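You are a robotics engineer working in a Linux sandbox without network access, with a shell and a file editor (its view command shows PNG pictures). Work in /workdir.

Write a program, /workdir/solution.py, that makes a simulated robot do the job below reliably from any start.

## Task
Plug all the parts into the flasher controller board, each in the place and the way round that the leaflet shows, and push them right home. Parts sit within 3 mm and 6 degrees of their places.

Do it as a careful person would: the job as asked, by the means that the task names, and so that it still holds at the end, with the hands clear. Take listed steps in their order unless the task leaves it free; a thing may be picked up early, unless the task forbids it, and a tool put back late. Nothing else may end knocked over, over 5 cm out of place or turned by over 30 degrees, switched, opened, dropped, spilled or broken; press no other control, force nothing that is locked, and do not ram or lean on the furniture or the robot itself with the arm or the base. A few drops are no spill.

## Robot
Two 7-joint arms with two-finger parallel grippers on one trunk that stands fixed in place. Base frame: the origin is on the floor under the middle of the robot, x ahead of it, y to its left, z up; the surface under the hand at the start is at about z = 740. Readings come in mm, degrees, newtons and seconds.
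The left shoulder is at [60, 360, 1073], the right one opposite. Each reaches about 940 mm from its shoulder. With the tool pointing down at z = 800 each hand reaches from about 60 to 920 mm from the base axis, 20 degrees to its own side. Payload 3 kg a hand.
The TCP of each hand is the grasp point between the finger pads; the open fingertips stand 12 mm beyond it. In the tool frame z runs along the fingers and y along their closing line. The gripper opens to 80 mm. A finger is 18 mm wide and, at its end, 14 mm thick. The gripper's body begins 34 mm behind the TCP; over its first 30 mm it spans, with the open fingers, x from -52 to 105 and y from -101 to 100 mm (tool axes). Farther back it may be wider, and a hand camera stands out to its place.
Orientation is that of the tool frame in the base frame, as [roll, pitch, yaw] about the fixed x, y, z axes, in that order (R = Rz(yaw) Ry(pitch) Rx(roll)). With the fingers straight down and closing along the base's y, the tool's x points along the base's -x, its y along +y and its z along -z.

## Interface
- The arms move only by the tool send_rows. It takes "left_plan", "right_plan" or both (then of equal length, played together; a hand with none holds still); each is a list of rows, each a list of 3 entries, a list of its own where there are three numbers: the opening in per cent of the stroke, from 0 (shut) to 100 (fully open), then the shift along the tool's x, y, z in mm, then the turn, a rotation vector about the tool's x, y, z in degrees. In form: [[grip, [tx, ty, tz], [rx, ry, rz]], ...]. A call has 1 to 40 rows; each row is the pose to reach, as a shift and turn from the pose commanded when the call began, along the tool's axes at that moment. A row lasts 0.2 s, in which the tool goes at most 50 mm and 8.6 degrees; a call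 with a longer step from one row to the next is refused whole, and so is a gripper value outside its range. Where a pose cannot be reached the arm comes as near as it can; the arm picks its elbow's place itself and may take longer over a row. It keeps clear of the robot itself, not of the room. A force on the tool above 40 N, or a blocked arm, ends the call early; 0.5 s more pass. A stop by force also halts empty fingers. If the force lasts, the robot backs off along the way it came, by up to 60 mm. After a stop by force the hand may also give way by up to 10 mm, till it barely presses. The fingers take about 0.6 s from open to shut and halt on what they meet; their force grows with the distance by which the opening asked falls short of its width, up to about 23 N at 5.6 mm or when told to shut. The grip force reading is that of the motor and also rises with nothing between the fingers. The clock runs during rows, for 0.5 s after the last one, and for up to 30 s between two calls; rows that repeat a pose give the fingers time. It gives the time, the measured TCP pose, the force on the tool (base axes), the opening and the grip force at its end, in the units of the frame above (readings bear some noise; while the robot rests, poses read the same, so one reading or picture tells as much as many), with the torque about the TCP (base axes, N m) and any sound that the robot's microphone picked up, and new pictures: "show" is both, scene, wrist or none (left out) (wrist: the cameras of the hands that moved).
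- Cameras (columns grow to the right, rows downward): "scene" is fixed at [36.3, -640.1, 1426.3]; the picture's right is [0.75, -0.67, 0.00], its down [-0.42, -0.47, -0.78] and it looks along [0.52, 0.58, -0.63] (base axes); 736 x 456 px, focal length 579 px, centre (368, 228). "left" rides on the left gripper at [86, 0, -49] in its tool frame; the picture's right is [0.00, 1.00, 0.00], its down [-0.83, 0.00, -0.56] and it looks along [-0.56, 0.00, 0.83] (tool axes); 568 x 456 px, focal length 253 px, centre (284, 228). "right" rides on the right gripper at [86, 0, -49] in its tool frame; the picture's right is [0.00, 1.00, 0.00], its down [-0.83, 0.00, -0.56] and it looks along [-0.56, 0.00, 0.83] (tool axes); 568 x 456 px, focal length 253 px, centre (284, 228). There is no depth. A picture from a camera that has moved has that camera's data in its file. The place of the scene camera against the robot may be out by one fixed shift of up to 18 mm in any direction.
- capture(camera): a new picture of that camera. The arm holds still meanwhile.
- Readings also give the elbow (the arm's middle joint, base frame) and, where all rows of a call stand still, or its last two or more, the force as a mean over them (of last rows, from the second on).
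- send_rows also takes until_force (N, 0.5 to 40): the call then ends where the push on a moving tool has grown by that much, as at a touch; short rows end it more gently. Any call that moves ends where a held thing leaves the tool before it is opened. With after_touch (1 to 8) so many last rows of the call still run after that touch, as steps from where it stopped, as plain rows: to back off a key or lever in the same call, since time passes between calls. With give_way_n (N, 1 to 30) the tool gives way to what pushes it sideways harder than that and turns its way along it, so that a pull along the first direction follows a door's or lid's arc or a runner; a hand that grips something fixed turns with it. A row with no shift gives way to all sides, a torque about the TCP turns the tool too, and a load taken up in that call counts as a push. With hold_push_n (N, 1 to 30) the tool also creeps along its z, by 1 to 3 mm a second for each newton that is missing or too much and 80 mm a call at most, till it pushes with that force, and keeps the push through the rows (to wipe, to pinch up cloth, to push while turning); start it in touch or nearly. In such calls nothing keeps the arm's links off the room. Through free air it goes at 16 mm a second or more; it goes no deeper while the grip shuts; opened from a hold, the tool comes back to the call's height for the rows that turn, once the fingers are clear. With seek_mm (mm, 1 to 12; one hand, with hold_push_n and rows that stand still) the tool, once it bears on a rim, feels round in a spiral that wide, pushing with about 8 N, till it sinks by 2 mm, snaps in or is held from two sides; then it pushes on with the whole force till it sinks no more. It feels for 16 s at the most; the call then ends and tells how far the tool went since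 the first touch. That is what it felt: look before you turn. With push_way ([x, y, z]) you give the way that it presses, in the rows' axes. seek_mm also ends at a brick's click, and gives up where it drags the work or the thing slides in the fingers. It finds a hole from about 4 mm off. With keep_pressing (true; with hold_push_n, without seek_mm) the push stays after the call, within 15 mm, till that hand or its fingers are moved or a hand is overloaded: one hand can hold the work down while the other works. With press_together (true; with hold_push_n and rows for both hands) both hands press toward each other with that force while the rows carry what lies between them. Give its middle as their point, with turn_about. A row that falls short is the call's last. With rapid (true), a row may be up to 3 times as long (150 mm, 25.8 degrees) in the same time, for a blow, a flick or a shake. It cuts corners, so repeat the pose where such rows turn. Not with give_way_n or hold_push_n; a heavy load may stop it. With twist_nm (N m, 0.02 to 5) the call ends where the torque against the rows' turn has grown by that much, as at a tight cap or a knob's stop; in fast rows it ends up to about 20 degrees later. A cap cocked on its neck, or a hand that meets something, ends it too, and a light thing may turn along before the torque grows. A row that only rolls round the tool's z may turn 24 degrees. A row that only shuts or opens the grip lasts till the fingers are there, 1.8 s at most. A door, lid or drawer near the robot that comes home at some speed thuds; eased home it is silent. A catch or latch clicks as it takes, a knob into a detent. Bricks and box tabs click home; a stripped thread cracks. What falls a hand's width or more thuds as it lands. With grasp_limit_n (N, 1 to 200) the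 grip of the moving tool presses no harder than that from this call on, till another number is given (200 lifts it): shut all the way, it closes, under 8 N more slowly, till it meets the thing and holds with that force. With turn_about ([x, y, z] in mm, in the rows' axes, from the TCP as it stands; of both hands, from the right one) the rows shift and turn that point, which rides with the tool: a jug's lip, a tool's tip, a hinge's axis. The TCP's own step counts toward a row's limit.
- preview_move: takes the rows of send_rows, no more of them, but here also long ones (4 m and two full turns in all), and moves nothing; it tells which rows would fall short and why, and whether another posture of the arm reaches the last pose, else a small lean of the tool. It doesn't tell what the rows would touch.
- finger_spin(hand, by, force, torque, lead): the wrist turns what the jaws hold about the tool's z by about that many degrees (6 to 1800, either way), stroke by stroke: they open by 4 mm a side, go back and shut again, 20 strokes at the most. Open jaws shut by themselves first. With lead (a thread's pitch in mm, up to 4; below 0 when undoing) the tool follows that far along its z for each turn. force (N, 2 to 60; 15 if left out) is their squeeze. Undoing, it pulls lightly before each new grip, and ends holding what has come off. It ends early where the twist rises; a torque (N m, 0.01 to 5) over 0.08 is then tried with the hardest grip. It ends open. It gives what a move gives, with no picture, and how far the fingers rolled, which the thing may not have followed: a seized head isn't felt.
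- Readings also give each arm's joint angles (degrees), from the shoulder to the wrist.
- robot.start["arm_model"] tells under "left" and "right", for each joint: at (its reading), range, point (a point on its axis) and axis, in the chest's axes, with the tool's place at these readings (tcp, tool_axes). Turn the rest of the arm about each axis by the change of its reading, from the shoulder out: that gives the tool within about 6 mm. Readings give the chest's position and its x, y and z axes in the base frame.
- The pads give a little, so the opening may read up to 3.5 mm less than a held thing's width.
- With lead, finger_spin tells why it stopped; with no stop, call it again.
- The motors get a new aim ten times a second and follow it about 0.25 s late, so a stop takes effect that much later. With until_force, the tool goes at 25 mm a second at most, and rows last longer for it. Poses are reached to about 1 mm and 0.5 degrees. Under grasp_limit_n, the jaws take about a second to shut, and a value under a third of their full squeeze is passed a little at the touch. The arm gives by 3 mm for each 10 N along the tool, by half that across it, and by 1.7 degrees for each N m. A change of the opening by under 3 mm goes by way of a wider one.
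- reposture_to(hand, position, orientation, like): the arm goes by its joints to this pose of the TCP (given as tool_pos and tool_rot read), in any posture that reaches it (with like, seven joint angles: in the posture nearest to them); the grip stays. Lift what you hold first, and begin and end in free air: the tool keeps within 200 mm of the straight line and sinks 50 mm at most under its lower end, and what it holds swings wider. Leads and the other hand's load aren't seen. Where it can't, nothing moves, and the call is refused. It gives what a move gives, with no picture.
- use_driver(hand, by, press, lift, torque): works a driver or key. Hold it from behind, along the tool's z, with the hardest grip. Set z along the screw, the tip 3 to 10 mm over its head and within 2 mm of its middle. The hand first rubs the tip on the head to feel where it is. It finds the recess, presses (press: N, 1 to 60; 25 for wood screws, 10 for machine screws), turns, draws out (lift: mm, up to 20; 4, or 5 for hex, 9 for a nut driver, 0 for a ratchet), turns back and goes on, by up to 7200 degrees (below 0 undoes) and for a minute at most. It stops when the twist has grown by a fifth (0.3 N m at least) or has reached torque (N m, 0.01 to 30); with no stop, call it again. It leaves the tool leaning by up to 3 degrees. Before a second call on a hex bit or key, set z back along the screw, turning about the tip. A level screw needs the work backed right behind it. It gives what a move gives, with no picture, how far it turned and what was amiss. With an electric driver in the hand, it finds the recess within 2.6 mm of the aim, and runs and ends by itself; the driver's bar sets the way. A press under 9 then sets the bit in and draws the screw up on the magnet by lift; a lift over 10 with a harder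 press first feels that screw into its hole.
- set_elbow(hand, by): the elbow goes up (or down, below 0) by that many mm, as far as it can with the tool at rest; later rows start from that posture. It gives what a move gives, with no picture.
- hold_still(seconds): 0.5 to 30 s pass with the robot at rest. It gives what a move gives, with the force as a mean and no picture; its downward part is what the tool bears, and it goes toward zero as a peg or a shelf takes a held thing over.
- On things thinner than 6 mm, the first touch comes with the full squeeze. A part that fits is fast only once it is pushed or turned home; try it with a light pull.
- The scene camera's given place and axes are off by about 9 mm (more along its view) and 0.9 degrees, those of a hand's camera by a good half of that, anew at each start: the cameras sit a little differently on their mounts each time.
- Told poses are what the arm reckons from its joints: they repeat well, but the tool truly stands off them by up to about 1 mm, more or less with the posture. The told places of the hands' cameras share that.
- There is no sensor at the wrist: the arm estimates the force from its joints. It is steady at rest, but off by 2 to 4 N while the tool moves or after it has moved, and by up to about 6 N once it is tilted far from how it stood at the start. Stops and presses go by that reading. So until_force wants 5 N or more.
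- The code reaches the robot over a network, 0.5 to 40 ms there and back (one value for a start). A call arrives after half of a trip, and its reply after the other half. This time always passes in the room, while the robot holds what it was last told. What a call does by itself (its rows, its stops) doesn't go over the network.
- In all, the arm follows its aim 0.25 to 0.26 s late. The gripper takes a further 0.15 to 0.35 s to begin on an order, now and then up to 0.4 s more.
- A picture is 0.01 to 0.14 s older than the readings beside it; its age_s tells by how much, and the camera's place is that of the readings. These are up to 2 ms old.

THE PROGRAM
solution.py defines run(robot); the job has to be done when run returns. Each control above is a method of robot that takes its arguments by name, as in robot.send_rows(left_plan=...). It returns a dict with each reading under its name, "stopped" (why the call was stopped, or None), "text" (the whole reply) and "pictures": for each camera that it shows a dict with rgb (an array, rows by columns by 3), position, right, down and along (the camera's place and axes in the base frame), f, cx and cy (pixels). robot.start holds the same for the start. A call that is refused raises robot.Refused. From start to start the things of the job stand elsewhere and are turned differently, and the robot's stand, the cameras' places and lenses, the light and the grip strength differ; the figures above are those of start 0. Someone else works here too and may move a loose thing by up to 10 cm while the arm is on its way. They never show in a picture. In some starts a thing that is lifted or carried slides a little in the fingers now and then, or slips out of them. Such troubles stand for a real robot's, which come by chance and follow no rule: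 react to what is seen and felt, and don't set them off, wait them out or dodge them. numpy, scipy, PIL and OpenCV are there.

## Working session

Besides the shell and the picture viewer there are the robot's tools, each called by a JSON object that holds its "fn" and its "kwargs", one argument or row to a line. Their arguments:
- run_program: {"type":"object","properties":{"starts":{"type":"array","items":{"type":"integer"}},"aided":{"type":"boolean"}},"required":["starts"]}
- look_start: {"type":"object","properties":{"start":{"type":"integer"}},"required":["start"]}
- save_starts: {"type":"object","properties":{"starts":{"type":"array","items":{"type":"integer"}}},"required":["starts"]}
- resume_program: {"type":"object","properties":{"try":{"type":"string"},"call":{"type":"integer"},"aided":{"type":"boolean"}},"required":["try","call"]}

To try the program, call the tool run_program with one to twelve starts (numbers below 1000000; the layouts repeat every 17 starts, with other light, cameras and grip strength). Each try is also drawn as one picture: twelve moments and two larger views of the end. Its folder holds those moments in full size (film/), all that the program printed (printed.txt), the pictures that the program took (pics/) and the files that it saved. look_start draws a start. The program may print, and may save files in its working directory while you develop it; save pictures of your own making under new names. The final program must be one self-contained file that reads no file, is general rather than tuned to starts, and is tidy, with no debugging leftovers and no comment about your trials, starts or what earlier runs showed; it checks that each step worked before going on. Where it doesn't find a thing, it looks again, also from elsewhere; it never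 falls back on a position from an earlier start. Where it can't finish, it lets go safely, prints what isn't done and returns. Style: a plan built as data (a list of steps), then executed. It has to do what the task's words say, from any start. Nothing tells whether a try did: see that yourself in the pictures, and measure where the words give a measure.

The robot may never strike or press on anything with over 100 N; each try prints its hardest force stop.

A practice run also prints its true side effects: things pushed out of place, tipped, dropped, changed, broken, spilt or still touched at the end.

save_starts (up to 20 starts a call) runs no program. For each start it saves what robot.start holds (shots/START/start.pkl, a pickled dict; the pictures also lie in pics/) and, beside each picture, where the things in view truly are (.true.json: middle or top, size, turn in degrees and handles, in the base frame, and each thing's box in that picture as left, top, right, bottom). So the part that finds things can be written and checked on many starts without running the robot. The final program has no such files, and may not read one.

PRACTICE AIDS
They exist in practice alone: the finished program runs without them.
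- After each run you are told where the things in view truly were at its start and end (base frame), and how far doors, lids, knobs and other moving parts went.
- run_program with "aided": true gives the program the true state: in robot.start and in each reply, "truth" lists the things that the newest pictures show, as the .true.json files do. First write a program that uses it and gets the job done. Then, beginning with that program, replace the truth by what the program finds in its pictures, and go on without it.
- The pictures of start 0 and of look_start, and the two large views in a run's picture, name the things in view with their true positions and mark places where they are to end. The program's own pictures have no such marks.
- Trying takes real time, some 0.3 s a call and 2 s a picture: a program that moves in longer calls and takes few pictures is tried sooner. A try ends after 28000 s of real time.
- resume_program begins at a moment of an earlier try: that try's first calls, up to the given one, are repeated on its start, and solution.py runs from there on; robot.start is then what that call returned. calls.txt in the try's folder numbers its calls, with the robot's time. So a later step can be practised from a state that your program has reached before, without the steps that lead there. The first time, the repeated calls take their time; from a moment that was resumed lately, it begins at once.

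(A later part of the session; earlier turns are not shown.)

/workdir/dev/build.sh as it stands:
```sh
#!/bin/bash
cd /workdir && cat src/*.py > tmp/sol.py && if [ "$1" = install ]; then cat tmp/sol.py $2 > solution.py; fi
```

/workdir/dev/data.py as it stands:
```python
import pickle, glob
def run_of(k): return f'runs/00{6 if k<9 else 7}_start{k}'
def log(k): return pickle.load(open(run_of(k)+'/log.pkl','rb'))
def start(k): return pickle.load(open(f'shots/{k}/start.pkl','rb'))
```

View /workdir/tmp/v.png

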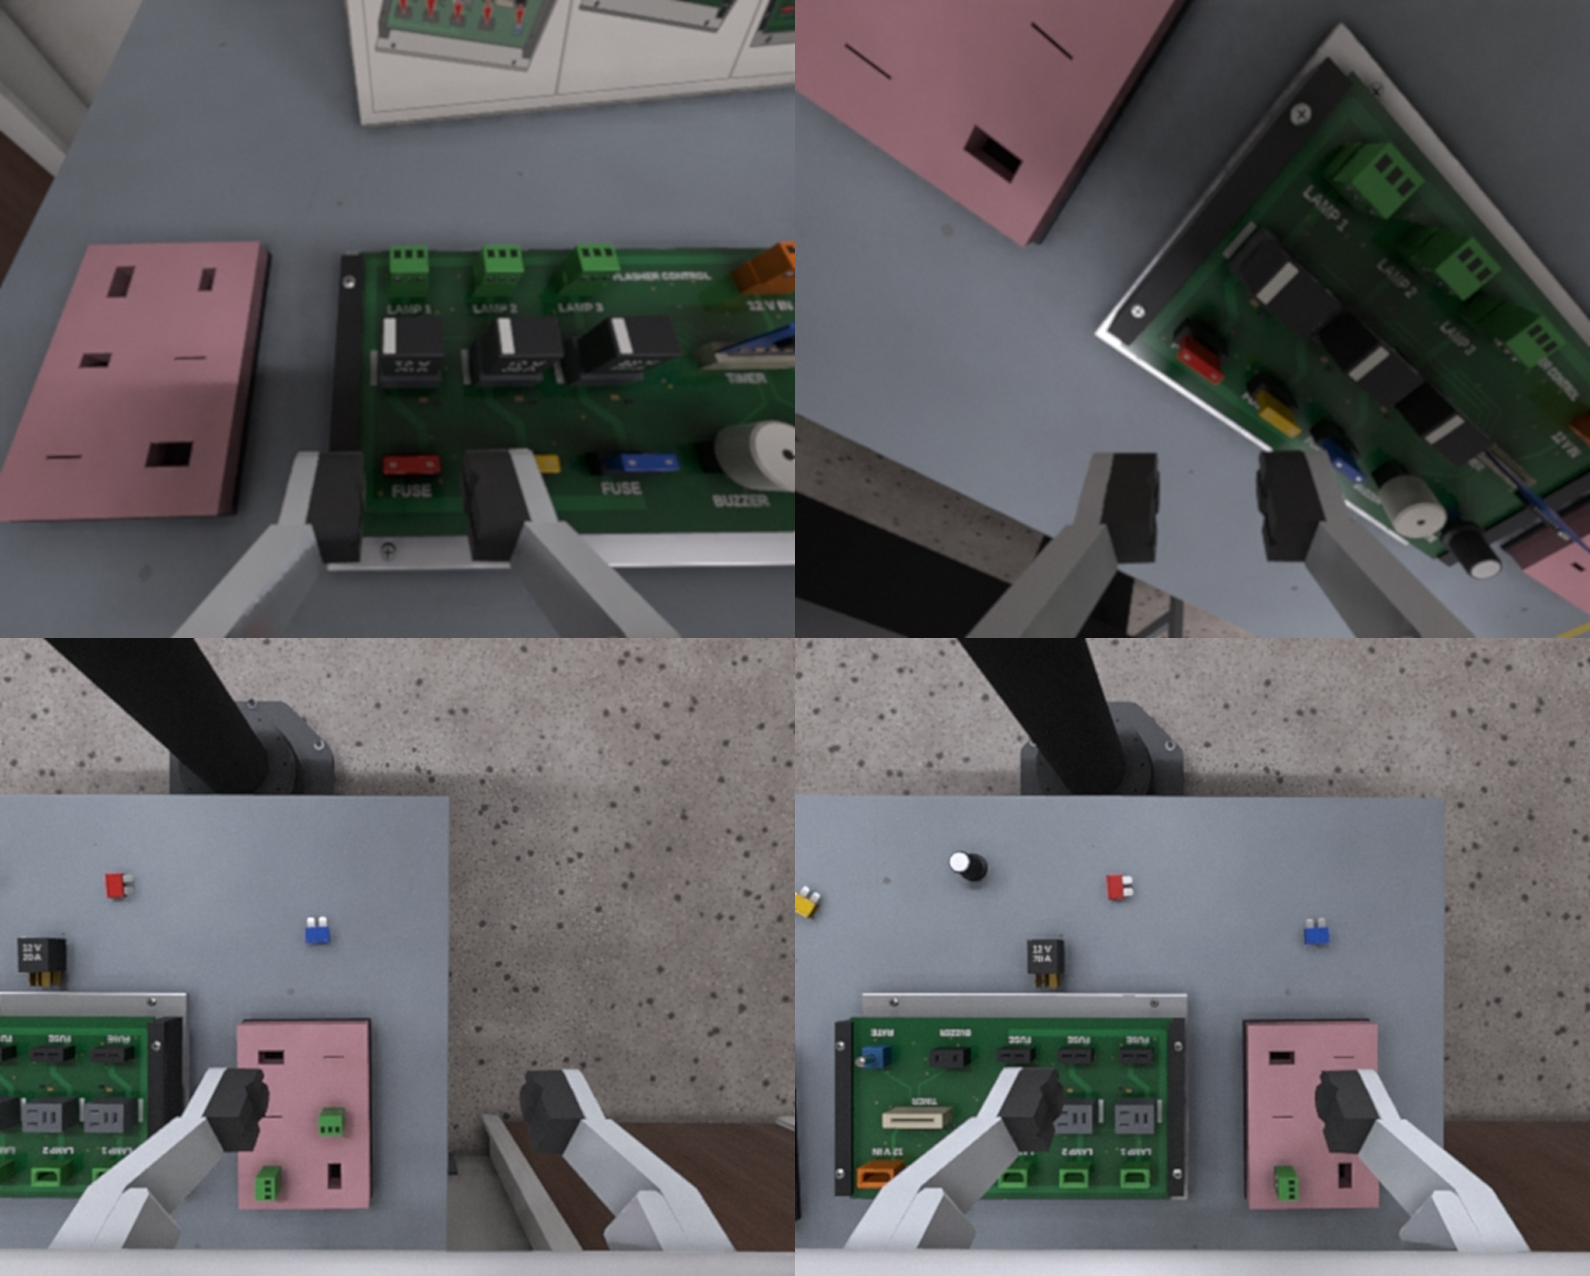

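{"fn": "run_program", "kwargs": {
  "starts": [216,217,218,219,220,3004,3005,3006,3007,3008,3009,3010]
}}

```text
start 216: the program ran to its end; ended at 595 s after 305 calls; force stops 0; side effects: none; picture: runs/021_start216/film.png
truly, at the start (base frame, mm): relay middle [459.0, 47.0, 758.0], turned 19.0 degrees; red fuse middle [472.0, 316.0, 742.0], turned 102.0 degrees; green terminal plug middle [620.0, 360.0, 751.0], turned 2.0 degrees; relay middle [707.0, 145.0, 758.0], turned -46.0 degrees; yellow fuse middle [433.0, -117.0, 742.0], turned 144.0 degrees; green terminal plug middle [715.0, 257.0, 751.0], turned -137.0 degrees; relay middle [705.0, -204.0, 758.0], turned -180.0 degrees; blue fuse middle [719.0, 33.0, 742.0], turned -76.0 degrees; green terminal plug middle [563.0, -69.0, 751.0], turned -162.0 degrees; orange terminal plug middle [583.0, -165.0, 760.0], turned 90.0 degrees; timer card middle [625.0, -165.0, 769.0], turned -90.0 degrees; buzzer middle [692.0, -116.0, 752.0], turned -84.0 degrees; black knob middle [582.0, -236.0, 749.0], turned 128.0 degrees; parts holder middle [583.0, 282.0, 748.0], turned -90.0 degrees; yellow lead middle [523.0, -413.0, 742.0]; blue lead middle [423.0, -413.0, 742.0]
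truly, at the end (base frame, mm): relay middle [585.0, 118.0, 786.0], turned -90.0 degrees; red fuse middle [543.0, 160.0, 779.0], turned 90.0 degrees; green terminal plug middle [627.0, 76.0, 779.0], turned -90.0 degrees; relay middle [585.0, 160.0, 786.0], turned -90.0 degrees; yellow fuse middle [543.0, 118.0, 779.0], turned 90.0 degrees; green terminal plug middle [627.0, 160.0, 779.0], turned -90.0 degrees; relay middle [585.0, 76.0, 786.0], turned -90.0 degrees; blue fuse middle [543.0, 76.0, 779.0], turned 90.0 degrees; green terminal plug middle [627.0, 118.0, 780.0], turned -89.0 degrees; orange terminal plug middle [627.0, -18.0, 780.0], turned -90.0 degrees; timer card middle [585.0, 8.0, 789.0], turned -91.0 degrees; buzzer middle [545.0, 30.0, 779.0], turned -88.0 degrees; black knob middle [545.0, -22.0, 783.0], turned 130.0 degrees; parts holder middle [583.0, 282.0, 748.0], turned -90.0 degrees; yellow lead middle [523.0, -413.0, 742.0]; blue lead middle [423.0, -413.0, 742.0]
All the parts are plugged in.

start 217: the program ran to its end; ended at 747 s after 368 calls; force stops 0; side effects: none; picture: runs/021_start217/film.png
truly, at the start (base frame, mm): relay middle [604.0, 126.0, 758.0], turned -126.0 degrees; red fuse middle [337.0, 47.0, 742.0], turned -65.0 degrees; green terminal plug middle [497.0, 337.0, 760.0], turned -85.0 degrees; relay middle [599.0, 186.0, 758.0], turned 161.0 degrees; yellow fuse middle [319.0, -6.0, 742.0], turned 110.0 degrees; green terminal plug middle [632.0, 239.0, 751.0], turned 137.0 degrees; relay middle [561.0, -91.0, 758.0], turned -153.0 degrees; blue fuse middle [602.0, 80.0, 742.0], turned -74.0 degrees; green terminal plug middle [608.0, -73.0, 751.0], turned 34.0 degrees; orange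 terminal plug middle [314.0, -277.0, 751.0], turned -73.0 degrees; timer card middle [451.0, -165.0, 769.0], turned -90.0 degrees; buzzer middle [589.0, 19.0, 752.0], turned 117.0 degrees; black knob middle [307.0, 95.0, 749.0], turned -139.0 degrees; parts holder middle [499.0, 314.0, 748.0], turned -85.0 degrees; parts holder middle [409.0, -142.0, 748.0], turned -90.0 degrees; yellow lead middle [423.0, -413.0, 742.0]
truly, at the end (base frame, mm): relay middle [485.0, 118.0, 786.0], turned -90.0 degrees; red fuse middle [443.0, 160.0, 779.0], turned 90.0 degrees; green terminal plug middle [527.0, 76.0, 780.0], turned -90.0 degrees; relay middle [485.0, 160.0, 786.0], turned -90.0 degrees; yellow fuse middle [443.0, 118.0, 779.0], turned 90.0 degrees; green terminal plug middle [527.0, 160.0, 779.0], turned -90.0 degrees; relay middle [485.0, 76.0, 786.0], turned -90.0 degrees; blue fuse middle [443.0, 76.0, 779.0], turned 90.0 degrees; green terminal plug middle [527.0, 118.0, 780.0], turned -90.0 degrees; orange terminal plug middle [527.0, -18.0, 779.0], turned -90.0 degrees; timer card middle [485.0, 8.0, 789.0], turned -90.0 degrees; buzzer middle [445.0, 30.0, 780.0], turned 90.0 degrees; black knob middle [445.0, -22.0, 783.0], turned -138.0 degrees; parts holder middle [499.0, 314.0, 748.0], turned -85.0 degrees; parts holder middle [410.0, -142.0, 748.0], turned -90.0 degrees; yellow lead middle [423.0, -413.0, 742.0]
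red fuse into FUSE 1: the right arm was held up: stopped in row 11 (right hand): the held thing left the tool; the commanded pose is now the measured one
red fuse into FUSE 1: the fingers shut to 0.0 mm
red fuse into FUSE 1: it isn't where it was
All the parts are plugged in.

start 218: the program ran to its end; ended at 749 s after 380 calls; force stops 0; side effects: none; picture: runs/021_start218/film.png
truly, at the start (base frame, mm): relay middle [456.0, 5.0, 758.0], turned -104.0 degrees; red fuse middle [504.0, -84.0, 742.0], turned -94.0 degrees; green terminal plug middle [484.0, 257.0, 751.0], turned -110.0 degrees; relay middle [504.0, 55.0, 758.0], turned 78.0 degrees; yellow fuse middle [495.0, -186.0, 742.0], turned -89.0 degrees; green terminal plug middle [734.0, 197.0, 747.0], turned 84.0 degrees; relay middle [772.0, -35.0, 758.0], turned -25.0 degrees; blue fuse middle [755.0, 142.0, 742.0], turned 128.0 degrees; green terminal plug middle [726.0, -268.0, 751.0], turned 68.0 degrees; orange terminal plug middle [622.0, -271.0, 760.0], turned 83.0 degrees; timer card middle [664.0, -275.0, 769.0], turned -97.0 degrees; buzzer middle [760.0, -121.0, 752.0], turned -132.0 degrees; black knob middle [626.0, -345.0, 749.0], turned -36.0 degrees; parts holder middle [633.0, 182.0, 748.0], turned -90.0 degrees; parts holder middle [625.0, -248.0, 748.0], turned -97.0 degrees; blue lead middle [473.0, -513.0, 742.0]
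truly, at the end (base frame, mm): relay middle [635.0, -24.0, 786.0], turned -90.0 degrees; red fuse middle [593.0, 60.0, 779.0], turned 90.0 degrees; green terminal plug middle [677.0, 60.0, 779.0], turned -90.0 degrees; relay middle [635.0, 60.0, 786.0], turned -90.0 degrees; yellow fuse middle [593.0, 18.0, 780.0], turned 90.0 degrees; green terminal plug middle [677.0, -24.0, 779.0], turned -90.0 degrees; relay middle [635.0, 18.0, 786.0], turned -90.0 degrees; blue fuse middle [593.0, -24.0, 779.0], turned 90.0 degrees; green terminal plug middle [677.0, 18.0, 779.0], turned -90.0 degrees; orange terminal plug middle [677.0, -118.0, 780.0], turned -90.0 degrees; timer card middle [635.0, -92.0, 789.0], turned -90.0 degrees; buzzer middle [595.0, -70.0, 780.0], turned -90.0 degrees; black knob middle [595.0, -122.0, 783.0], turned 48.0 degrees; parts holder middle [633.0, 182.0, 748.0], turned -90.0 degrees; parts holder middle [624.0, -248.0, 748.0], turned -97.0 degrees; blue lead middle [473.0, -513.0, 742.0]
green plug into LAMP 1: it isn't where it was
knob into RATE: the right arm was held up: stopped in row 3 (right hand): the held thing left the tool; the commanded pose is now the measured one
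All the parts are plugged in.

start 219: the program ran to its end; ended at 578 s after 295 calls; force stops 0; side effects: none; picture: runs/021_start219/film.png
truly, at the start (base frame, mm): relay middle [481.0, 225.0, 758.0], turned 75.0 degrees; red fuse middle [421.0, 55.0, 742.0], turned 171.0 degrees; green terminal plug middle [591.0, 254.0, 760.0], turned -86.0 degrees; relay middle [729.0, 13.0, 758.0], turned -27.0 degrees; yellow fuse middle [466.0, 12.0, 742.0], turned -151.0 degrees; green terminal plug middle [697.0, 85.0, 751.0], turned -91.0 degrees; relay middle [701.0, 140.0, 758.0], turned -58.0 degrees; blue fuse middle [568.0, 334.0, 742.0], turned -36.0 degrees; green terminal plug middle [730.0, -212.0, 751.0], turned -149.0 degrees; orange terminal plug middle [699.0, -286.0, 751.0], turned 130.0 degrees; timer card middle [639.0, -216.0, 769.0], turned -91.0 degrees; buzzer middle [426.0, -36.0, 752.0], turned -53.0 degrees; black knob middle [444.0, -169.0, 749.0], turned -155.0 degrees; parts holder middle [598.0, -193.0, 748.0], turned -91.0 degrees; parts holder middle [593.0, 231.0, 748.0], turned -86.0 degrees; yellow lead middle [523.0, -463.0, 742.0]
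truly, at the end (base frame, mm): relay middle [585.0, 26.0, 786.0], turned -90.0 degrees; red fuse middle [543.0, 110.0, 779.0], turned 90.0 degrees; green terminal plug middle [627.0, 68.0, 779.0], turned -90.0 degrees; relay middle [585.0, 68.0, 786.0], turned -90.0 degrees; yellow fuse middle [543.0, 68.0, 779.0], turned 90.0 degrees; green terminal plug middle [627.0, 110.0, 779.0], turned -91.0 degrees; relay middle [585.0, 110.0, 786.0], turned -90.0 degrees; blue fuse middle [543.0, 26.0, 779.0], turned 90.0 degrees; green terminal plug middle [627.0, 26.0, 779.0], turned -90.0 degrees; orange terminal plug middle [627.0, -68.0, 780.0], turned -90.0 degrees; timer card middle [585.0, -42.0, 789.0], turned -90.0 degrees; buzzer middle [545.0, -20.0, 780.0], turned -91.0 degrees; black knob middle [545.0, -72.0, 783.0], turned -153.0 degrees; parts holder middle [597.0, -193.0, 748.0], turned -91.0 degrees; parts holder middle [593.0, 231.0, 748.0], turned -86.0 degrees; yellow lead middle [523.0, -463.0, 742.0]
orange plug into 12 V IN: it isn't where it was
All the parts are plugged in.

start 220: the program ran to its end; ended at 551 s after 275 calls; force stops 0; side effects: none; picture: runs/021_start220/film.png
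truly, at the start (base frame, mm): relay middle [677.0, 159.0, 758.0], turned 32.0 degrees; red fuse middle [449.0, 64.0, 742.0], turned 29.0 degrees; green terminal plug middle [506.0, 207.0, 751.0], turned 165.0 degrees; relay middle [514.0, 45.0, 758.0], turned -165.0 degrees; yellow fuse middle [529.0, -267.0, 742.0], turned 75.0 degrees; green terminal plug middle [772.0, 202.0, 751.0], turned 68.0 degrees; relay middle [753.0, -124.0, 758.0], turned 130.0 degrees; blue fuse middle [509.0, 137.0, 742.0], turned -25.0 degrees; green terminal plug middle [708.0, -57.0, 757.0], turned 101.0 degrees; orange terminal plug middle [750.0, -13.0, 751.0], turned 26.0 degrees; timer card middle [686.0, -223.0, 769.0], turned -84.0 degrees; buzzer middle [519.0, -175.0, 752.0], turned -29.0 degrees; black knob middle [491.0, -59.0, 749.0], turned -102.0 degrees; parts holder middle [633.0, 232.0, 748.0], turned -90.0 degrees; parts holder middle [642.0, -204.0, 748.0], turned -84.0 degrees; yellow lead middle [573.0, -463.0, 742.0]
truly, at the end (base frame, mm): relay middle [635.0, 110.0, 786.0], turned -90.0 degrees; red fuse middle [593.0, 110.0, 779.0], turned 90.0 degrees; green terminal plug middle [677.0, 26.0, 779.0], turned -90.0 degrees; relay middle [635.0, 68.0, 786.0], turned -90.0 degrees; yellow fuse middle [593.0, 68.0, 779.0], turned 90.0 degrees; green terminal plug middle [677.0, 110.0, 779.0], turned -90.0 degrees; relay middle [635.0, 26.0, 786.0], turned -90.0 degrees; blue fuse middle [593.0, 26.0, 779.0], turned 90.0 degrees; green terminal plug middle [677.0, 68.0, 780.0], turned -91.0 degrees; orange terminal plug middle [677.0, -68.0, 779.0], turned -90.0 degrees; timer card middle [635.0, -42.0, 789.0], turned -90.0 degrees; buzzer middle [595.0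, -20.0, 780.0], turned -91.0 degrees; black knob middle [595.0, -72.0, 783.0], turned -102.0 degrees; parts holder middle [633.0, 232.0, 748.0], turned -90.0 degrees; parts holder middle [642.0, -204.0, 748.0], turned -84.0 degrees; yellow lead middle [573.0, -463.0, 742.0]
All the parts are plugged in.

start 3004: the program ran to its end; ended at 581 s after 299 calls; force stops 0; side effects: none; picture: runs/021_start3004/film.png
truly, at the start (base frame, mm): relay middle [459.0, 47.0, 758.0], turned 19.0 degrees; red fuse middle [472.0, 316.0, 742.0], turned 102.0 degrees; green terminal plug middle [620.0, 360.0, 751.0], turned 2.0 degrees; relay middle [707.0, 145.0, 758.0], turned -46.0 degrees; yellow fuse middle [433.0, -117.0, 742.0], turned 144.0 degrees; green terminal plug middle [715.0, 257.0, 751.0], turned -137.0 degrees; relay middle [705.0, -204.0, 758.0], turned -180.0 degrees; blue fuse middle [719.0, 33.0, 742.0], turned -76.0 degrees; green terminal plug middle [563.0, -69.0, 751.0], turned -162.0 degrees; orange terminal plug middle [583.0, -165.0, 760.0], turned 90.0 degrees; timer card middle [625.0, -165.0, 769.0], turned -90.0 degrees; buzzer middle [692.0, -116.0, 752.0], turned -84.0 degrees; black knob middle [582.0, -236.0, 749.0], turned 128.0 degrees; parts holder middle [583.0, 282.0, 748.0], turned -90.0 degrees; parts holder middle [583.0, -142.0, 748.0], turned -90.0 degrees; yellow lead middle [523.0, -413.0, 742.0]
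truly, at the end (base frame, mm): relay middle [585.0, 118.0, 786.0], turned -90.0 degrees; red fuse middle [543.0, 160.0, 779.0], turned 90.0 degrees; green terminal plug middle [627.0, 76.0, 779.0], turned -90.0 degrees; relay middle [585.0, 160.0, 786.0], turned -91.0 degrees; yellow fuse middle [543.0, 118.0, 779.0], turned 90.0 degrees; green terminal plug middle [627.0, 160.0, 779.0], turned -90.0 degrees; relay middle [585.0, 76.0, 786.0], turned -90.0 degrees; blue fuse middle [543.0, 76.0, 779.0], turned 90.0 degrees; green terminal plug middle [627.0, 118.0, 779.0], turned -90.0 degrees; orange terminal plug middle [627.0, -18.0, 779.0], turned -90.0 degrees; timer card middle [585.0, 8.0, 789.0], turned -90.0 degrees; buzzer middle [545.0, 30.0, 780.0], turned -89.0 degrees; black knob middle [545.0, -22.0, 783.0], turned 130.0 degrees; parts holder middle [583.0, 282.0, 748.0], turned -90.0 degrees; parts holder middle [581.0, -142.0, 748.0], turned -90.0 degrees; yellow lead middle [523.0, -413.0, 742.0]
blue fuse into FUSE 3: it isn't where it was
All the parts are plugged in.

start 3005: the program ran to its end; ended at 695 s after 340 calls; force stops 0; side effects: none; picture: runs/021_start3005/film.png
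truly, at the start (base frame, mm): relay middle [604.0, 126.0, 758.0], turned -126.0 degrees; red fuse middle [337.0, 47.0, 742.0], turned -65.0 degrees; green terminal plug middle [497.0, 337.0, 760.0], turned -85.0 degrees; relay middle [599.0, 186.0, 758.0], turned 161.0 degrees; yellow fuse middle [319.0, -6.0, 742.0], turned 110.0 degrees; green terminal plug middle [632.0, 239.0, 751.0], turned 137.0 degrees; relay middle [561.0, -91.0, 758.0], turned -153.0 degrees; blue fuse middle [602.0, 80.0, 742.0], turned -74.0 degrees; green terminal plug middle [608.0, -73.0, 751.0], turned 34.0 degrees; orange terminal plug middle [314.0, -277.0, 751.0], turned -73.0 degrees; timer card middle [451.0, -165.0, 769.0], turned -90.0 degrees; buzzer middle [589.0, 19.0, 752.0], turned 117.0 degrees; black knob middle [307.0, 95.0, 749.0], turned -139.0 degrees; parts holder middle [409.0, -142.0, 748.0], turned -90.0 degrees; yellow lead middle [423.0, -413.0, 742.0]; parts holder middle [499.0, 314.0, 748.0], turned -85.0 degrees
truly, at the end (base frame, mm): relay middle [485.0, 118.0, 786.0], turned -90.0 degrees; red fuse middle [443.0, 160.0, 779.0], turned 90.0 degrees; green terminal plug middle [527.0, 76.0, 780.0], turned -90.0 degrees; relay middle [485.0, 160.0, 786.0], turned -90.0 degrees; yellow fuse middle [443.0, 118.0, 779.0], turned 90.0 degrees; green terminal plug middle [527.0, 160.0, 780.0], turned -90.0 degrees; relay middle [485.0, 76.0, 786.0], turned -89.0 degrees; blue fuse middle [443.0, 76.0, 779.0], turned 90.0 degrees; green terminal plug middle [527.0, 118.0, 780.0], turned -90.0 degrees; orange terminal plug middle [527.0, -18.0, 779.0], turned -90.0 degrees; timer card middle [485.0, 8.0, 789.0], turned -90.0 degrees; buzzer middle [445.0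, 30.0, 780.0], turned 90.0 degrees; black knob middle [445.0, -22.0, 783.0], turned -138.0 degrees; parts holder middle [409.0, -142.0, 748.0], turned -90.0 degrees; yellow lead middle [423.0, -413.0, 742.0]; parts holder middle [499.0, 314.0, 748.0], turned -85.0 degrees
relay into RELAY 1: the left arm was held up: stopped in row 2 (left hand): the held thing left the tool; the commanded pose is now the measured one
All the parts are plugged in.

start 3006: the program ran to its end; ended at 664 s after 337 calls; force stops 0; side effects: none; picture: runs/021_start3006/film.png
truly, at the start (base frame, mm): relay middle [456.0, 5.0, 758.0], turned -104.0 degrees; red fuse middle [504.0, -84.0, 742.0], turned -94.0 degrees; green terminal plug middle [484.0, 257.0, 751.0], turned -110.0 degrees; relay middle [504.0, 55.0, 758.0], turned 78.0 degrees; yellow fuse middle [495.0, -186.0, 742.0], turned -89.0 degrees; green terminal plug middle [734.0, 197.0, 747.0], turned 84.0 degrees; relay middle [772.0, -35.0, 758.0], turned -25.0 degrees; blue fuse middle [755.0, 142.0, 742.0], turned 128.0 degrees; green terminal plug middle [726.0, -268.0, 751.0], turned 68.0 degrees; orange terminal plug middle [622.0, -271.0, 760.0], turned 83.0 degrees; timer card middle [664.0, -275.0, 769.0], turned -97.0 degrees; buzzer middle [760.0, -121.0, 752.0], turned -132.0 degrees; black knob middle [626.0, -345.0, 749.0], turned -36.0 degrees; parts holder middle [633.0, 182.0, 748.0], turned -90.0 degrees; yellow lead middle [573.0, -513.0, 742.0]; blue lead middle [473.0, -513.0, 742.0]
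truly, at the end (base frame, mm): relay middle [635.0, -24.0, 786.0], turned -90.0 degrees; red fuse middle [593.0, 60.0, 779.0], turned 90.0 degrees; green terminal plug middle [677.0, 60.0, 779.0], turned -90.0 degrees; relay middle [635.0, 60.0, 786.0], turned -90.0 degrees; yellow fuse middle [593.0, 18.0, 779.0], turned 90.0 degrees; green terminal plug middle [677.0, -24.0, 779.0], turned -90.0 degrees; relay middle [635.0, 18.0, 786.0], turned -91.0 degrees; blue fuse middle [593.0, -24.0, 779.0], turned 90.0 degrees; green terminal plug middle [677.0, 18.0, 779.0], turned -90.0 degrees; orange terminal plug middle [677.0, -118.0, 779.0], turned -90.0 degrees; timer card middle [635.0, -92.0, 789.0], turned -90.0 degrees; buzzer middle [595.0, -70.0, 780.0], turned -88.0 degrees; black knob middle [595.0, -122.0, 783.0], turned -33.0 degrees; parts holder middle [633.0, 182.0, 748.0], turned -90.0 degrees; yellow lead middle [573.0, -513.0, 742.0]; blue lead middle [473.0, -513.0, 742.0]
blue fuse into FUSE 3: it isn't where it was
All the parts are plugged in.

start 3007: the program ran to its end; ended at 557 s after 285 calls; force stops 0; side effects: none; picture: runs/021_start3007/film.png
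truly, at the start (base frame, mm): relay middle [481.0, 225.0, 758.0], turned 75.0 degrees; red fuse middle [421.0, 55.0, 742.0], turned 171.0 degrees; green terminal plug middle [591.0, 254.0, 760.0], turned -86.0 degrees; relay middle [729.0, 13.0, 758.0], turned -27.0 degrees; yellow fuse middle [466.0, 12.0, 742.0], turned -151.0 degrees; green terminal plug middle [697.0, 85.0, 751.0], turned -91.0 degrees; relay middle [701.0, 140.0, 758.0], turned -58.0 degrees; blue fuse middle [568.0, 334.0, 742.0], turned -36.0 degrees; green terminal plug middle [730.0, -212.0, 751.0], turned -149.0 degrees; orange terminal plug middle [699.0, -286.0, 751.0], turned 130.0 degrees; timer card middle [639.0, -216.0, 769.0], turned -91.0 degrees; buzzer middle [426.0, -36.0, 752.0], turned -53.0 degrees; black knob middle [444.0, -169.0, 749.0], turned -155.0 degrees; parts holder middle [598.0, -193.0, 748.0], turned -91.0 degrees; parts holder middle [593.0, 231.0, 748.0], turned -86.0 degrees; yellow lead middle [523.0, -463.0, 742.0]
truly, at the end (base frame, mm): relay middle [585.0, 26.0, 786.0], turned -90.0 degrees; red fuse middle [543.0, 110.0, 779.0], turned 90.0 degrees; green terminal plug middle [627.0, 68.0, 779.0], turned -90.0 degrees; relay middle [585.0, 68.0, 786.0], turned -90.0 degrees; yellow fuse middle [543.0, 68.0, 779.0], turned 90.0 degrees; green terminal plug middle [627.0, 110.0, 779.0], turned -90.0 degrees; relay middle [585.0, 110.0, 786.0], turned -90.0 degrees; blue fuse middle [543.0, 26.0, 779.0], turned 90.0 degrees; green terminal plug middle [627.0, 26.0, 779.0], turned -90.0 degrees; orange terminal plug middle [627.0, -68.0, 780.0], turned -91.0 degrees; timer card middle [585.0, -42.0, 789.0], turned -90.0 degrees; buzzer middle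 [545.0, -20.0, 780.0], turned -89.0 degrees; black knob middle [545.0, -72.0, 783.0], turned -161.0 degrees; parts holder middle [596.0, -193.0, 748.0], turned -92.0 degrees; parts holder middle [593.0, 231.0, 748.0], turned -86.0 degrees; yellow lead middle [523.0, -463.0, 742.0]
All the parts are plugged in.

start 3008: the program ran to its end; ended at 975 s after 504 calls; force stops 1, the hardest at 40 N; side effects: none; picture: runs/021_start3008/film.png
truly, at the start (base frame, mm): relay middle [677.0, 159.0, 758.0], turned 32.0 degrees; red fuse middle [449.0, 64.0, 742.0], turned 29.0 degrees; green terminal plug middle [506.0, 207.0, 751.0], turned 165.0 degrees; relay middle [514.0, 45.0, 758.0], turned -165.0 degrees; yellow fuse middle [529.0, -267.0, 742.0], turned 75.0 degrees; green terminal plug middle [772.0, 202.0, 751.0], turned 68.0 degrees; relay middle [753.0, -124.0, 758.0], turned 130.0 degrees; blue fuse middle [509.0, 137.0, 742.0], turned -25.0 degrees; green terminal plug middle [708.0, -57.0, 757.0], turned 101.0 degrees; orange terminal plug middle [750.0, -13.0, 751.0], turned 26.0 degrees; timer card middle [686.0, -223.0, 769.0], turned -84.0 degrees; buzzer middle [519.0, -175.0, 752.0], turned -29.0 degrees; black knob middle [491.0, -59.0, 749.0], turned -102.0 degrees; parts holder middle [633.0, 232.0, 748.0], turned -90.0 degrees; parts holder middle [642.0, -204.0, 748.0], turned -84.0 degrees; blue lead middle [473.0, -463.0, 742.0]
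truly, at the end (base frame, mm): relay middle [635.0, 110.0, 786.0], turned -90.0 degrees; red fuse middle [593.0, 110.0, 779.0], turned 90.0 degrees; green terminal plug middle [677.0, 26.0, 779.0], turned -90.0 degrees; relay middle [635.0, 68.0, 786.0], turned -90.0 degrees; yellow fuse middle [593.0, 68.0, 779.0], turned 90.0 degrees; green terminal plug middle [677.0, 110.0, 779.0], turned -90.0 degrees; relay middle [635.0, 26.0, 786.0], turned -90.0 degrees; blue fuse middle [593.0, 25.0, 779.0], turned 90.0 degrees; green terminal plug middle [677.0, 68.0, 780.0], turned -90.0 degrees; orange terminal plug middle [677.0, -68.0, 779.0], turned -90.0 degrees; timer card middle [636.0, -42.0, 789.0], turned -90.0 degrees; buzzer middle [595.0, -20.0, 780.0], turned -90.0 degrees; black knob middle [595.0, -72.0, 783.0], turned -101.0 degrees; parts holder middle [633.0, 232.0, 748.0], turned -90.0 degrees; parts holder middle [645.0, -204.0, 748.0], turned -84.0 degrees; blue lead middle [473.0, -463.0, 742.0]
timer card into TIMER: it doesn't go in
timer card into TIMER: it doesn't go in
red fuse into FUSE 1: it doesn't go in
All the parts are plugged in.

start 3009: the program ran to its end; ended at 586 s after 306 calls; force stops 0; side effects: none; picture: runs/021_start3009/film.png
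truly, at the start (base frame, mm): relay middle [655.0, 32.0, 758.0], turned -9.0 degrees; red fuse middle [629.0, 158.0, 742.0], turned -106.0 degrees; green terminal plug middle [438.0, 79.0, 751.0], turned 8.0 degrees; relay middle [650.0, 120.0, 758.0], turned -25.0 degrees; yellow fuse middle [409.0, -195.0, 742.0], turned 132.0 degrees; green terminal plug middle [660.0, -4.0, 751.0], turned -106.0 degrees; relay middle [341.0, -45.0, 758.0], turned 172.0 degrees; blue fuse middle [410.0, -74.0, 742.0], turned -133.0 degrees; green terminal plug middle [637.0, -299.0, 751.0], turned 164.0 degrees; orange terminal plug middle [417.0, -383.0, 751.0], turned 106.0 degrees; timer card middle [573.0, -306.0, 769.0], turned -87.0 degrees; buzzer middle [415.0, -147.0, 752.0], turned -47.0 degrees; black knob middle [410.0, 41.0, 749.0], turned -94.0 degrees; parts holder middle [531.0, -285.0, 748.0], turned -87.0 degrees; parts holder middle [533.0, 132.0, 748.0], turned -90.0 degrees; leaflet middle [829.0, -45.0, 873.0], turned -91.0 degrees
truly, at the end (base frame, mm): relay middle [535.0, 10.0, 786.0], turned -90.0 degrees; red fuse middle [493.0, 10.0, 779.0], turned 90.0 degrees; green terminal plug middle [577.0, -32.0, 779.0], turned -90.0 degrees; relay middle [535.0, -32.0, 786.0], turned -90.0 degrees; yellow fuse middle [493.0, -32.0, 779.0], turned 90.0 degrees; green terminal plug middle [577.0, 10.0, 779.0], turned -90.0 degrees; relay middle [535.0, -74.0, 786.0], turned -90.0 degrees; blue fuse middle [493.0, -74.0, 779.0], turned 90.0 degrees; green terminal plug middle [577.0, -74.0, 780.0], turned -90.0 degrees; orange terminal plug middle [577.0, -168.0, 780.0], turned -90.0 degrees; timer card middle [535.0, -142.0, 789.0], turned -90.0 degrees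; buzzer middle [495.0, -120.0, 780.0], turned -91.0 degrees; black knob middle [495.0, -172.0, 783.0], turned -91.0 degrees; parts holder middle [530.0, -285.0, 748.0], turned -87.0 degrees; parts holder middle [533.0, 132.0, 748.0], turned -90.0 degrees; leaflet middle [829.0, -45.0, 873.0], turned -91.0 degrees
All the parts are plugged in.

start 3010: the program ran to its end; ended at 1333 s after 743 calls; force stops 0; side effects: none; picture: runs/021_start3010/film.png
truly, at the start (base frame, mm): relay middle [536.0, 143.0, 758.0], turned 13.0 degrees; red fuse middle [815.0, 203.0, 742.0], turned -3.0 degrees; green terminal plug middle [518.0, 274.0, 751.0], turned -13.0 degrees; relay middle [782.0, -22.0, 758.0], turned -133.0 degrees; yellow fuse middle [686.0, -141.0, 742.0], turned -167.0 degrees; green terminal plug middle [770.0, 185.0, 751.0], turned -62.0 degrees; relay middle [564.0, -295.0, 758.0], turned -110.0 degrees; blue fuse middle [838.0, 84.0, 742.0], turned -100.0 degrees; green terminal plug middle [832.0, -60.0, 751.0], turned 100.0 degrees; orange terminal plug middle [667.0, -230.0, 760.0], turned 95.0 degrees; timer card middle [709.0, -226.0, 769.0], turned -85.0 degrees; buzzer middle [489.0, 8.0, 752.0], turned 72.0 degrees; black knob middle [786.0, -193.0, 749.0], turned -72.0 degrees; blue lead middle [523.0, -463.0, 742.0]; parts holder middle [665.0, -207.0, 748.0], turned -85.0 degrees; yellow lead middle [623.0, -463.0, 742.0]
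truly, at the end (base frame, mm): relay middle [685.0, 110.0, 786.0], turned -90.0 degrees; red fuse middle [643.0, 109.0, 779.0], turned 90.0 degrees; green terminal plug middle [727.0, 26.0, 779.0], turned -90.0 degrees; relay middle [685.0, 68.0, 786.0], turned -90.0 degrees; yellow fuse middle [643.0, 67.0, 779.0], turned 90.0 degrees; green terminal plug middle [727.0, 110.0, 779.0], turned -90.0 degrees; relay middle [685.0, 26.0, 786.0], turned -90.0 degrees; blue fuse middle [513.0, 126.0, 742.0], turned 0.0 degrees; green terminal plug middle [727.0, 68.0, 779.0], turned -90.0 degrees; orange terminal plug middle [727.0, -68.0, 780.0], turned -90.0 degrees; timer card middle [685.0, -42.0, 789.0], turned -90.0 degrees; buzzer middle [645.0, -20.0, 780.0], turned 91.0 degrees; black knob middle [645.0, -72.0, 783.0], turned -72.0 degrees; blue lead middle [523.0, -463.0, 742.0]; parts holder middle [666.0, -207.0, 748.0], turned -85.0 degrees; yellow lead middle [623.0, -463.0, 742.0]
blue fuse into FUSE 3: it doesn't go in
blue fuse into FUSE 3: it doesn't go in
blue fuse into FUSE 3: it doesn't go in
blue fuse into FUSE 3: it doesn't go in
red fuse into FUSE 1: it doesn't go in
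red fuse into FUSE 1: it doesn't go in
Not done: blue fuse into FUSE 3
```

```bash
cd /workdir; head -c 1500 runs/021_start3010/calls.txt; echo; grep -n -i "seek" runs/021_start3010/calls.txt | cut -c1-330 | head -50; cat dev/calls.py; cat dev/pv.py; cat dev/vt.py
```

```text
1 1.8 s reposture_to
2 1.8 s capture
3 4.1 s reposture_to
4 4.1 s capture
5 8.9 s reposture_to
6 10.8 s send_rows
7 10.8 s capture
8 12.6 s send_rows
9 12.6 s capture
10 14.4 s send_rows
11 14.4 s capture
12 16.2 s send_rows
13 16.2 s capture
14 17.9 s send_rows
15 18.0 s capture
16 20.5 s send_rows
17 20.5 s capture
18 22.4 s send_rows
19 24.5 s reposture_to
20 27.2 s send_rows
21 27.2 s capture
22 29.0 s send_rows
23 29.0 s capture
24 30.7 s send_rows
25 30.7 s capture
26 32.5 s send_rows
27 32.5 s capture
28 34.2 s send_rows
29 34.2 s capture
30 36.8 s send_rows
31 36.8 s capture
32 68.7 s send_rows
33 72.3 s reposture_to
34 74.5 s send_rows
35 74.5 s capture
36 75.5 s send_rows
37 80.4 s send_rows
38 81.7 s send_rows
39 83.0 s send_rows
40 87.7 s send_rows
41 88.8 s send_rows
42 88.8 s capture
43 90.5 s send_rows
44 94.0 s send_rows
45 100.7 s send_rows
46 102.0 s send_rows
47 103.3 s send_rows
48 103.3 s capture
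49 106.1 s send_rows
50 108.2 s reposture_to
51 110.4 s reposture_to
52 113.0 s send_rows
53 113.0 s capture
54 114.0 s send_rows
55 118.9 s send_rows
56 120.2 s send_rows
57 121.5 s send_rows
58 123.4 s send_rows
59 123.4 s capture
60 125.1 s send_rows
61 129.2 s send_rows
62 132.8 s send_rows
63 135.0 s send_rows
64 136.3 s send_rows
65 137.2 s send_rows
66 137.2 s capture
67 140.8 s send_rows
68 142.9 s reposture_to
69 146.5 s reposture_to
70 149.2 s send_rows
71 150.2 s send_rows
72 150.2 s capture
73 151.1 s send_rows
74 156.1 s send_rows
75 157.2 s send_row
import sys,pickle,numpy as np
np.set_printoptions(suppress=True)
log,ev=pickle.load(open(f'/workdir/runs/{sys.argv[1]}/rec.pkl','rb'))
a,b=int(sys.argv[2]),int(sys.argv[3]); W=int(sys.argv[4]) if len(sys.argv)>4 else 30
for n in range(a,min(b+1,len(log))):
    nm,kw,r=log[n]
    if isinstance(r,str): print(n,nm,'REFUSED',r); continue
    if nm=='capture':
        h=kw['camera']; p=log[[k for k in range(n) if log[k][0]!='capture'][-1]][2][h+'_tool_pos']
        print(n,'capture',h,[(t['name'],t['centre'],t['yaw'],t['tilt']) for t in r.get('truth') or [] if np.linalg.norm(np.array(t['centre'])-p)<(int(sys.argv[5]) if len(sys.argv)>5 else 30) and 'board' not in t['name'] and 'socket' not in t['name']]); continue
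    h='left' if 'left_plan' in kw or kw.get('hand')=='left' else 'right'
    if nm=='reposture_to': print(n,h[0],'reposture',r[h+'_tool_pos'],r['stopped']); continue
    rows=kw.get(h+'_plan',[[0,[0]*3]])
    extra=[l for l in r['text'].split('\n') if not l.startswith(('left','right','time_s','chest','heard','stopped','done','Done'))]
    print(n,h[0],r['time_s'],len(rows),'g%.0f'%rows[-1][0],{k[:5]:(np.round(v,1).tolist()) for k,v in kw.items() if 'plan' not in k and 'way' not in k} or '',r[h+'_tool_pos'],np.round(r[h+'_tool_rot']),'F',r[h+'_wrist_force'],'w',r[h+'_width'],r.get('heard') or '',(r['stopped'] or '')[:W])
# pv.py RUN scale x0,y0,x1,y1 calls... : crops of recorded pictures
import sys,glob,pickle,cv2,numpy as np
run=sys.argv[1]; sc=float(sys.argv[2]); x0,y0,x1,y1=map(int,sys.argv[3].split(','))
log,_=pickle.load(open(f'/workdir/runs/{run}/rec.pkl','rb'))
files=dict(zip([n for n,e in enumerate(log) if e[0]=='capture'],sorted((f for f in glob.glob(f'/workdir/runs/{run}/pics/*.png') if '/000_' not in f),key=lambda f:int(f.split('/')[-1].split('_')[0]))))
ims=[]
for n in map(int,sys.argv[4:]):
    im=cv2.resize(cv2.imread(files[n])[y0:y1,x0:x1],None,fx=sc,fy=sc,interpolation=cv2.INTER_CUBIC); cv2.putText(im,str(n),(4,14),0,0.5,(0,255,255),1); ims.append(im)
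k=max(1,min(len(ims),int(1400//ims[0].shape[1])))
while len(ims)%k: ims.append(ims[0]*0)
cv2.imwrite('/workdir/tmp/pv.png',np.vstack([np.hstack(ims[i:i+k]) for i in range(0,len(ims),k)]))
import sys, os, pickle, time, subprocess
os.environ["OMP_NUM_THREADS"]=os.environ["OPENBLAS_NUM_THREADS"]="1"
os.chdir('/workdir'); subprocess.run(['dev/build.sh']); sys.path[:0]=['tmp','dev']
import sol
from sol import *
from data import *
np.set_printoptions(suppress=True,precision=2,linewidth=170)
def told(p): return pose(np.array([p['right'],p['down'],p['along']]).T,p['position'])
def ortho(T):
    T=T.copy(); T[:3,:3]=Rotation.from_matrix(T[:3,:3]).as_matrix(); return T
NOM=pose(np.array([[0,1,0],[-math.cos(math.radians(34.2)),0,-math.sin(math.radians(34.2))],[-math.sin(math.radians(34.2)),0,math.cos(math.radians(34.2))]]).T,(86,0,-49))
class Cam:
    def __init__(s,tint=(1,1,1)): s.mount=NOM.copy(); s.told=NOM.copy(); s.pad_point=None; s.tint=np.array(tint,np.float32)
def mkpic(e,cam):
    return Picture(e['pic'],cam,ortho(told(e['pic']))@inverse(NOM),e['state'][e['cam']+'_width'])
def overlay(pic,things,others=(),sc=3,crop=None,found=False,raw=True):
    im=np.ascontiguousarray(pic.raw[...,::-1]) if raw else np.clip(pic.colours[...,::-1],0,255).astype(np.uint8)
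    if crop is None: crop=(0,0,*pic.size)
    elif isinstance(crop,(int,float)):
        c=pic.project(things[0].centre).astype(int); crop=(c[0]-crop,c[1]-crop,c[0]+crop,c[1]+crop)
    x0,y0,x1,y1=map(int,crop)
    im=cv2.warpAffine(im,np.float32([[sc,0,(0.5-x0)*sc-0.5],[0,sc,(0.5-y0)*sc-0.5]]),(int((x1-x0)*sc),int((y1-y0)*sc)),flags=cv2.INTER_CUBIC)
    for t in things:
        e=visible_edges(pic,t,[o for o in list(others)+list(things) if o is not t and not (o.model is t.model and distance(o.pose,t.pose)<8)])
        if not len(e.points): continue
        for p in e.pixels: cv2.circle(im,tuple(np.int32(((p-(x0,y0)+.5)*sc-.5)*8)),6,(255,0,255),-1,cv2.LINE_AA,3)
        if found:
            o,c=find_edges(pic,e,2)
            for p,cc in zip(e.pixels+o[:,None]*e.across,c):
                if cc>.1: cv2.circle(im,tuple(np.int32(((p-(x0,y0)+.5)*sc-.5)*8)),4,(255,255,0),-1,cv2.LINE_AA,3)
    return np.ascontiguousarray(im[::-1,::-1])
def sheet(ims,cols,out='tmp/a.png',labels=None):
    H=max(i.shape[0] for i in ims);W=max(i.shape[1] for i in ims)
    ims=[cv2.copyMakeBorder(i,0,H-i.shape[0],0,W-i.shape[1],0) for i in ims]
    for i,l in zip(ims,labels or []): cv2.putText(i,str(l),(3,13),0,0.45,(0,255,255),1)
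    while len(ims)%cols: ims.append(ims[0]*0)
    cv2.imwrite(out,np.vstack([np.hstack(ims[i:i+cols]) for i in range(0,len(ims),cols)]))
TABLE=Thing(BENCH,shift(0,0,740))
SHOW=np.array([c[:3] for c in PALETTE.values()],np.uint8); SHOW[MATERIAL['unknown']]=(255,0,255); SHOW[MATERIAL['metal']]=(0,255,255); SHOW[MATERIAL['grey']]=(90,60,120)
def labels(p):
    l=likelihoods(p.features).argmax(2); im=SHOW[l][...,::-1].copy(); im[cv2.resize(p.clear,None,fx=4,fy=4)[:456,:568]<.5]//=3
    return np.ascontiguousarray(im[::-1,::-1])
NAME={'orange terminal plug':'orange plug','green terminal plug':'green plug','black knob':'knob'}
def load(k):
    C=pickle.load(open('tmp/cal.pkl','rb'))[k]; L=log(k); cams={}
    for h in('left','right'): cams[h]=Cam(C[0][h][1]); cams[h].mount=C[0][h][0]
    P=[mkpic(e,cams[e['cam']]) for e in L]; board=Thing(BOARD,C[1]); bench=Thing(BENCH,shift(0,0,C[1][2,3]-BOARD_HEIGHT))
    T={}
    for e in L:
        for t in e['truth']: T[(t['name'],tuple(t['centre']))]=dict(t,name=NAME.get(t['name'],t['name']))
    return P,bench,board,list(T.values())
def compare(parts,T):
    names={k.name for k in KINDS}; out=[]; used=set()
    for t in T:
        if t['name'] not in names: continue
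        c=[p for p in parts if p.kind.name==t['name'] and np.linalg.norm(p.centre-t['centre'])<12]
        if not c: out.append((t,None,None,None,None)); continue
        p=c[0]; used.add(id(p)); per=360/len(p.kind.turns)
        dy=0 if p.kind in(KNOB,BUZZER) or abs(p.pose[2,0])>.9 else (bearing(p.pose[:3,0])-t['yaw']+per/2)%per-per/2
        out.append((t,p,p.centre-t['centre'],dy,angle_between(p.pose[:3,2],Z)-t['tilt']))
    return out,[p for p in parts if id(p) not in used]
KIND={k.name:k for k in KINDS}
def from_truth(t):
    k=KIND[NAME.get(t['name'],t['name'])]; out=[]
    for rest in k.rests:
        if abs(angle_between(rest[:3,2],Z)-t['tilt'])>20: continue
        if abs(rest[2,0])>.9: opts=[turn(Z,a)@rest for a in range(0,360,20)]
        else: opts=[turn(Z,t['yaw']-bearing(rest[:3,0])+a)@rest for a in k.turns[:2]]
        if abs(2*apply(rest,k.model.centre)[2]-np.ptp(t['foot_top_z']))>1.6 and 'fuse' not in k.name and t['tilt']>20: continue
        for w in opts:
            c=apply(w,k.model.centre); w=shift(*(np.array(t['centre'])-c)[:2],max(t['foot_top_z'][0],740)+.1)@w
            out.append(Part(k.model,w,doubt_of(w,(2,2,.7,1.5,1.5,3),shift(t['centre'])),k))
    return out
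def best_truth(t,P,others):
    c=[]
    for g in from_truth(t):
        V=best_views(g,P,others,8)
        if V: c.append((fitted(g,V,others),V))
    return max(c,key=lambda a:a[0].merit) if c else (None,None)
def closeups():
    P,bench,board,T=load(0); cams={'left':P[0].camera,'right':P[1].camera}
    L4=pickle.load(open('runs/004_start0/log.pkl','rb')); L5=pickle.load(open('runs/005_start0/log.pkl','rb'))
    return [mkpic(e,cams[e['cam']]) if e['cam']!='scene' else None for e in L4],[mkpic(e,cams[e['cam']]) for e in L5],L5,bench,board,T
```

```bash
cd /workdir; cp solution.py tmp/final_v9.py; dev/build.sh install dev/rec.py; tail -n 2 solution.py | cut -c1-100
```

```text
        if 'replay' not in type(robot).__dict__: pickle.dump((_REC.log, _EVENTS), open('rec.pkl', 'w
_wrap(Job, 'press_on', lambda s, r, n, part, force, onward=None: _p('  touched', r.name, r.tool[:3,3
```

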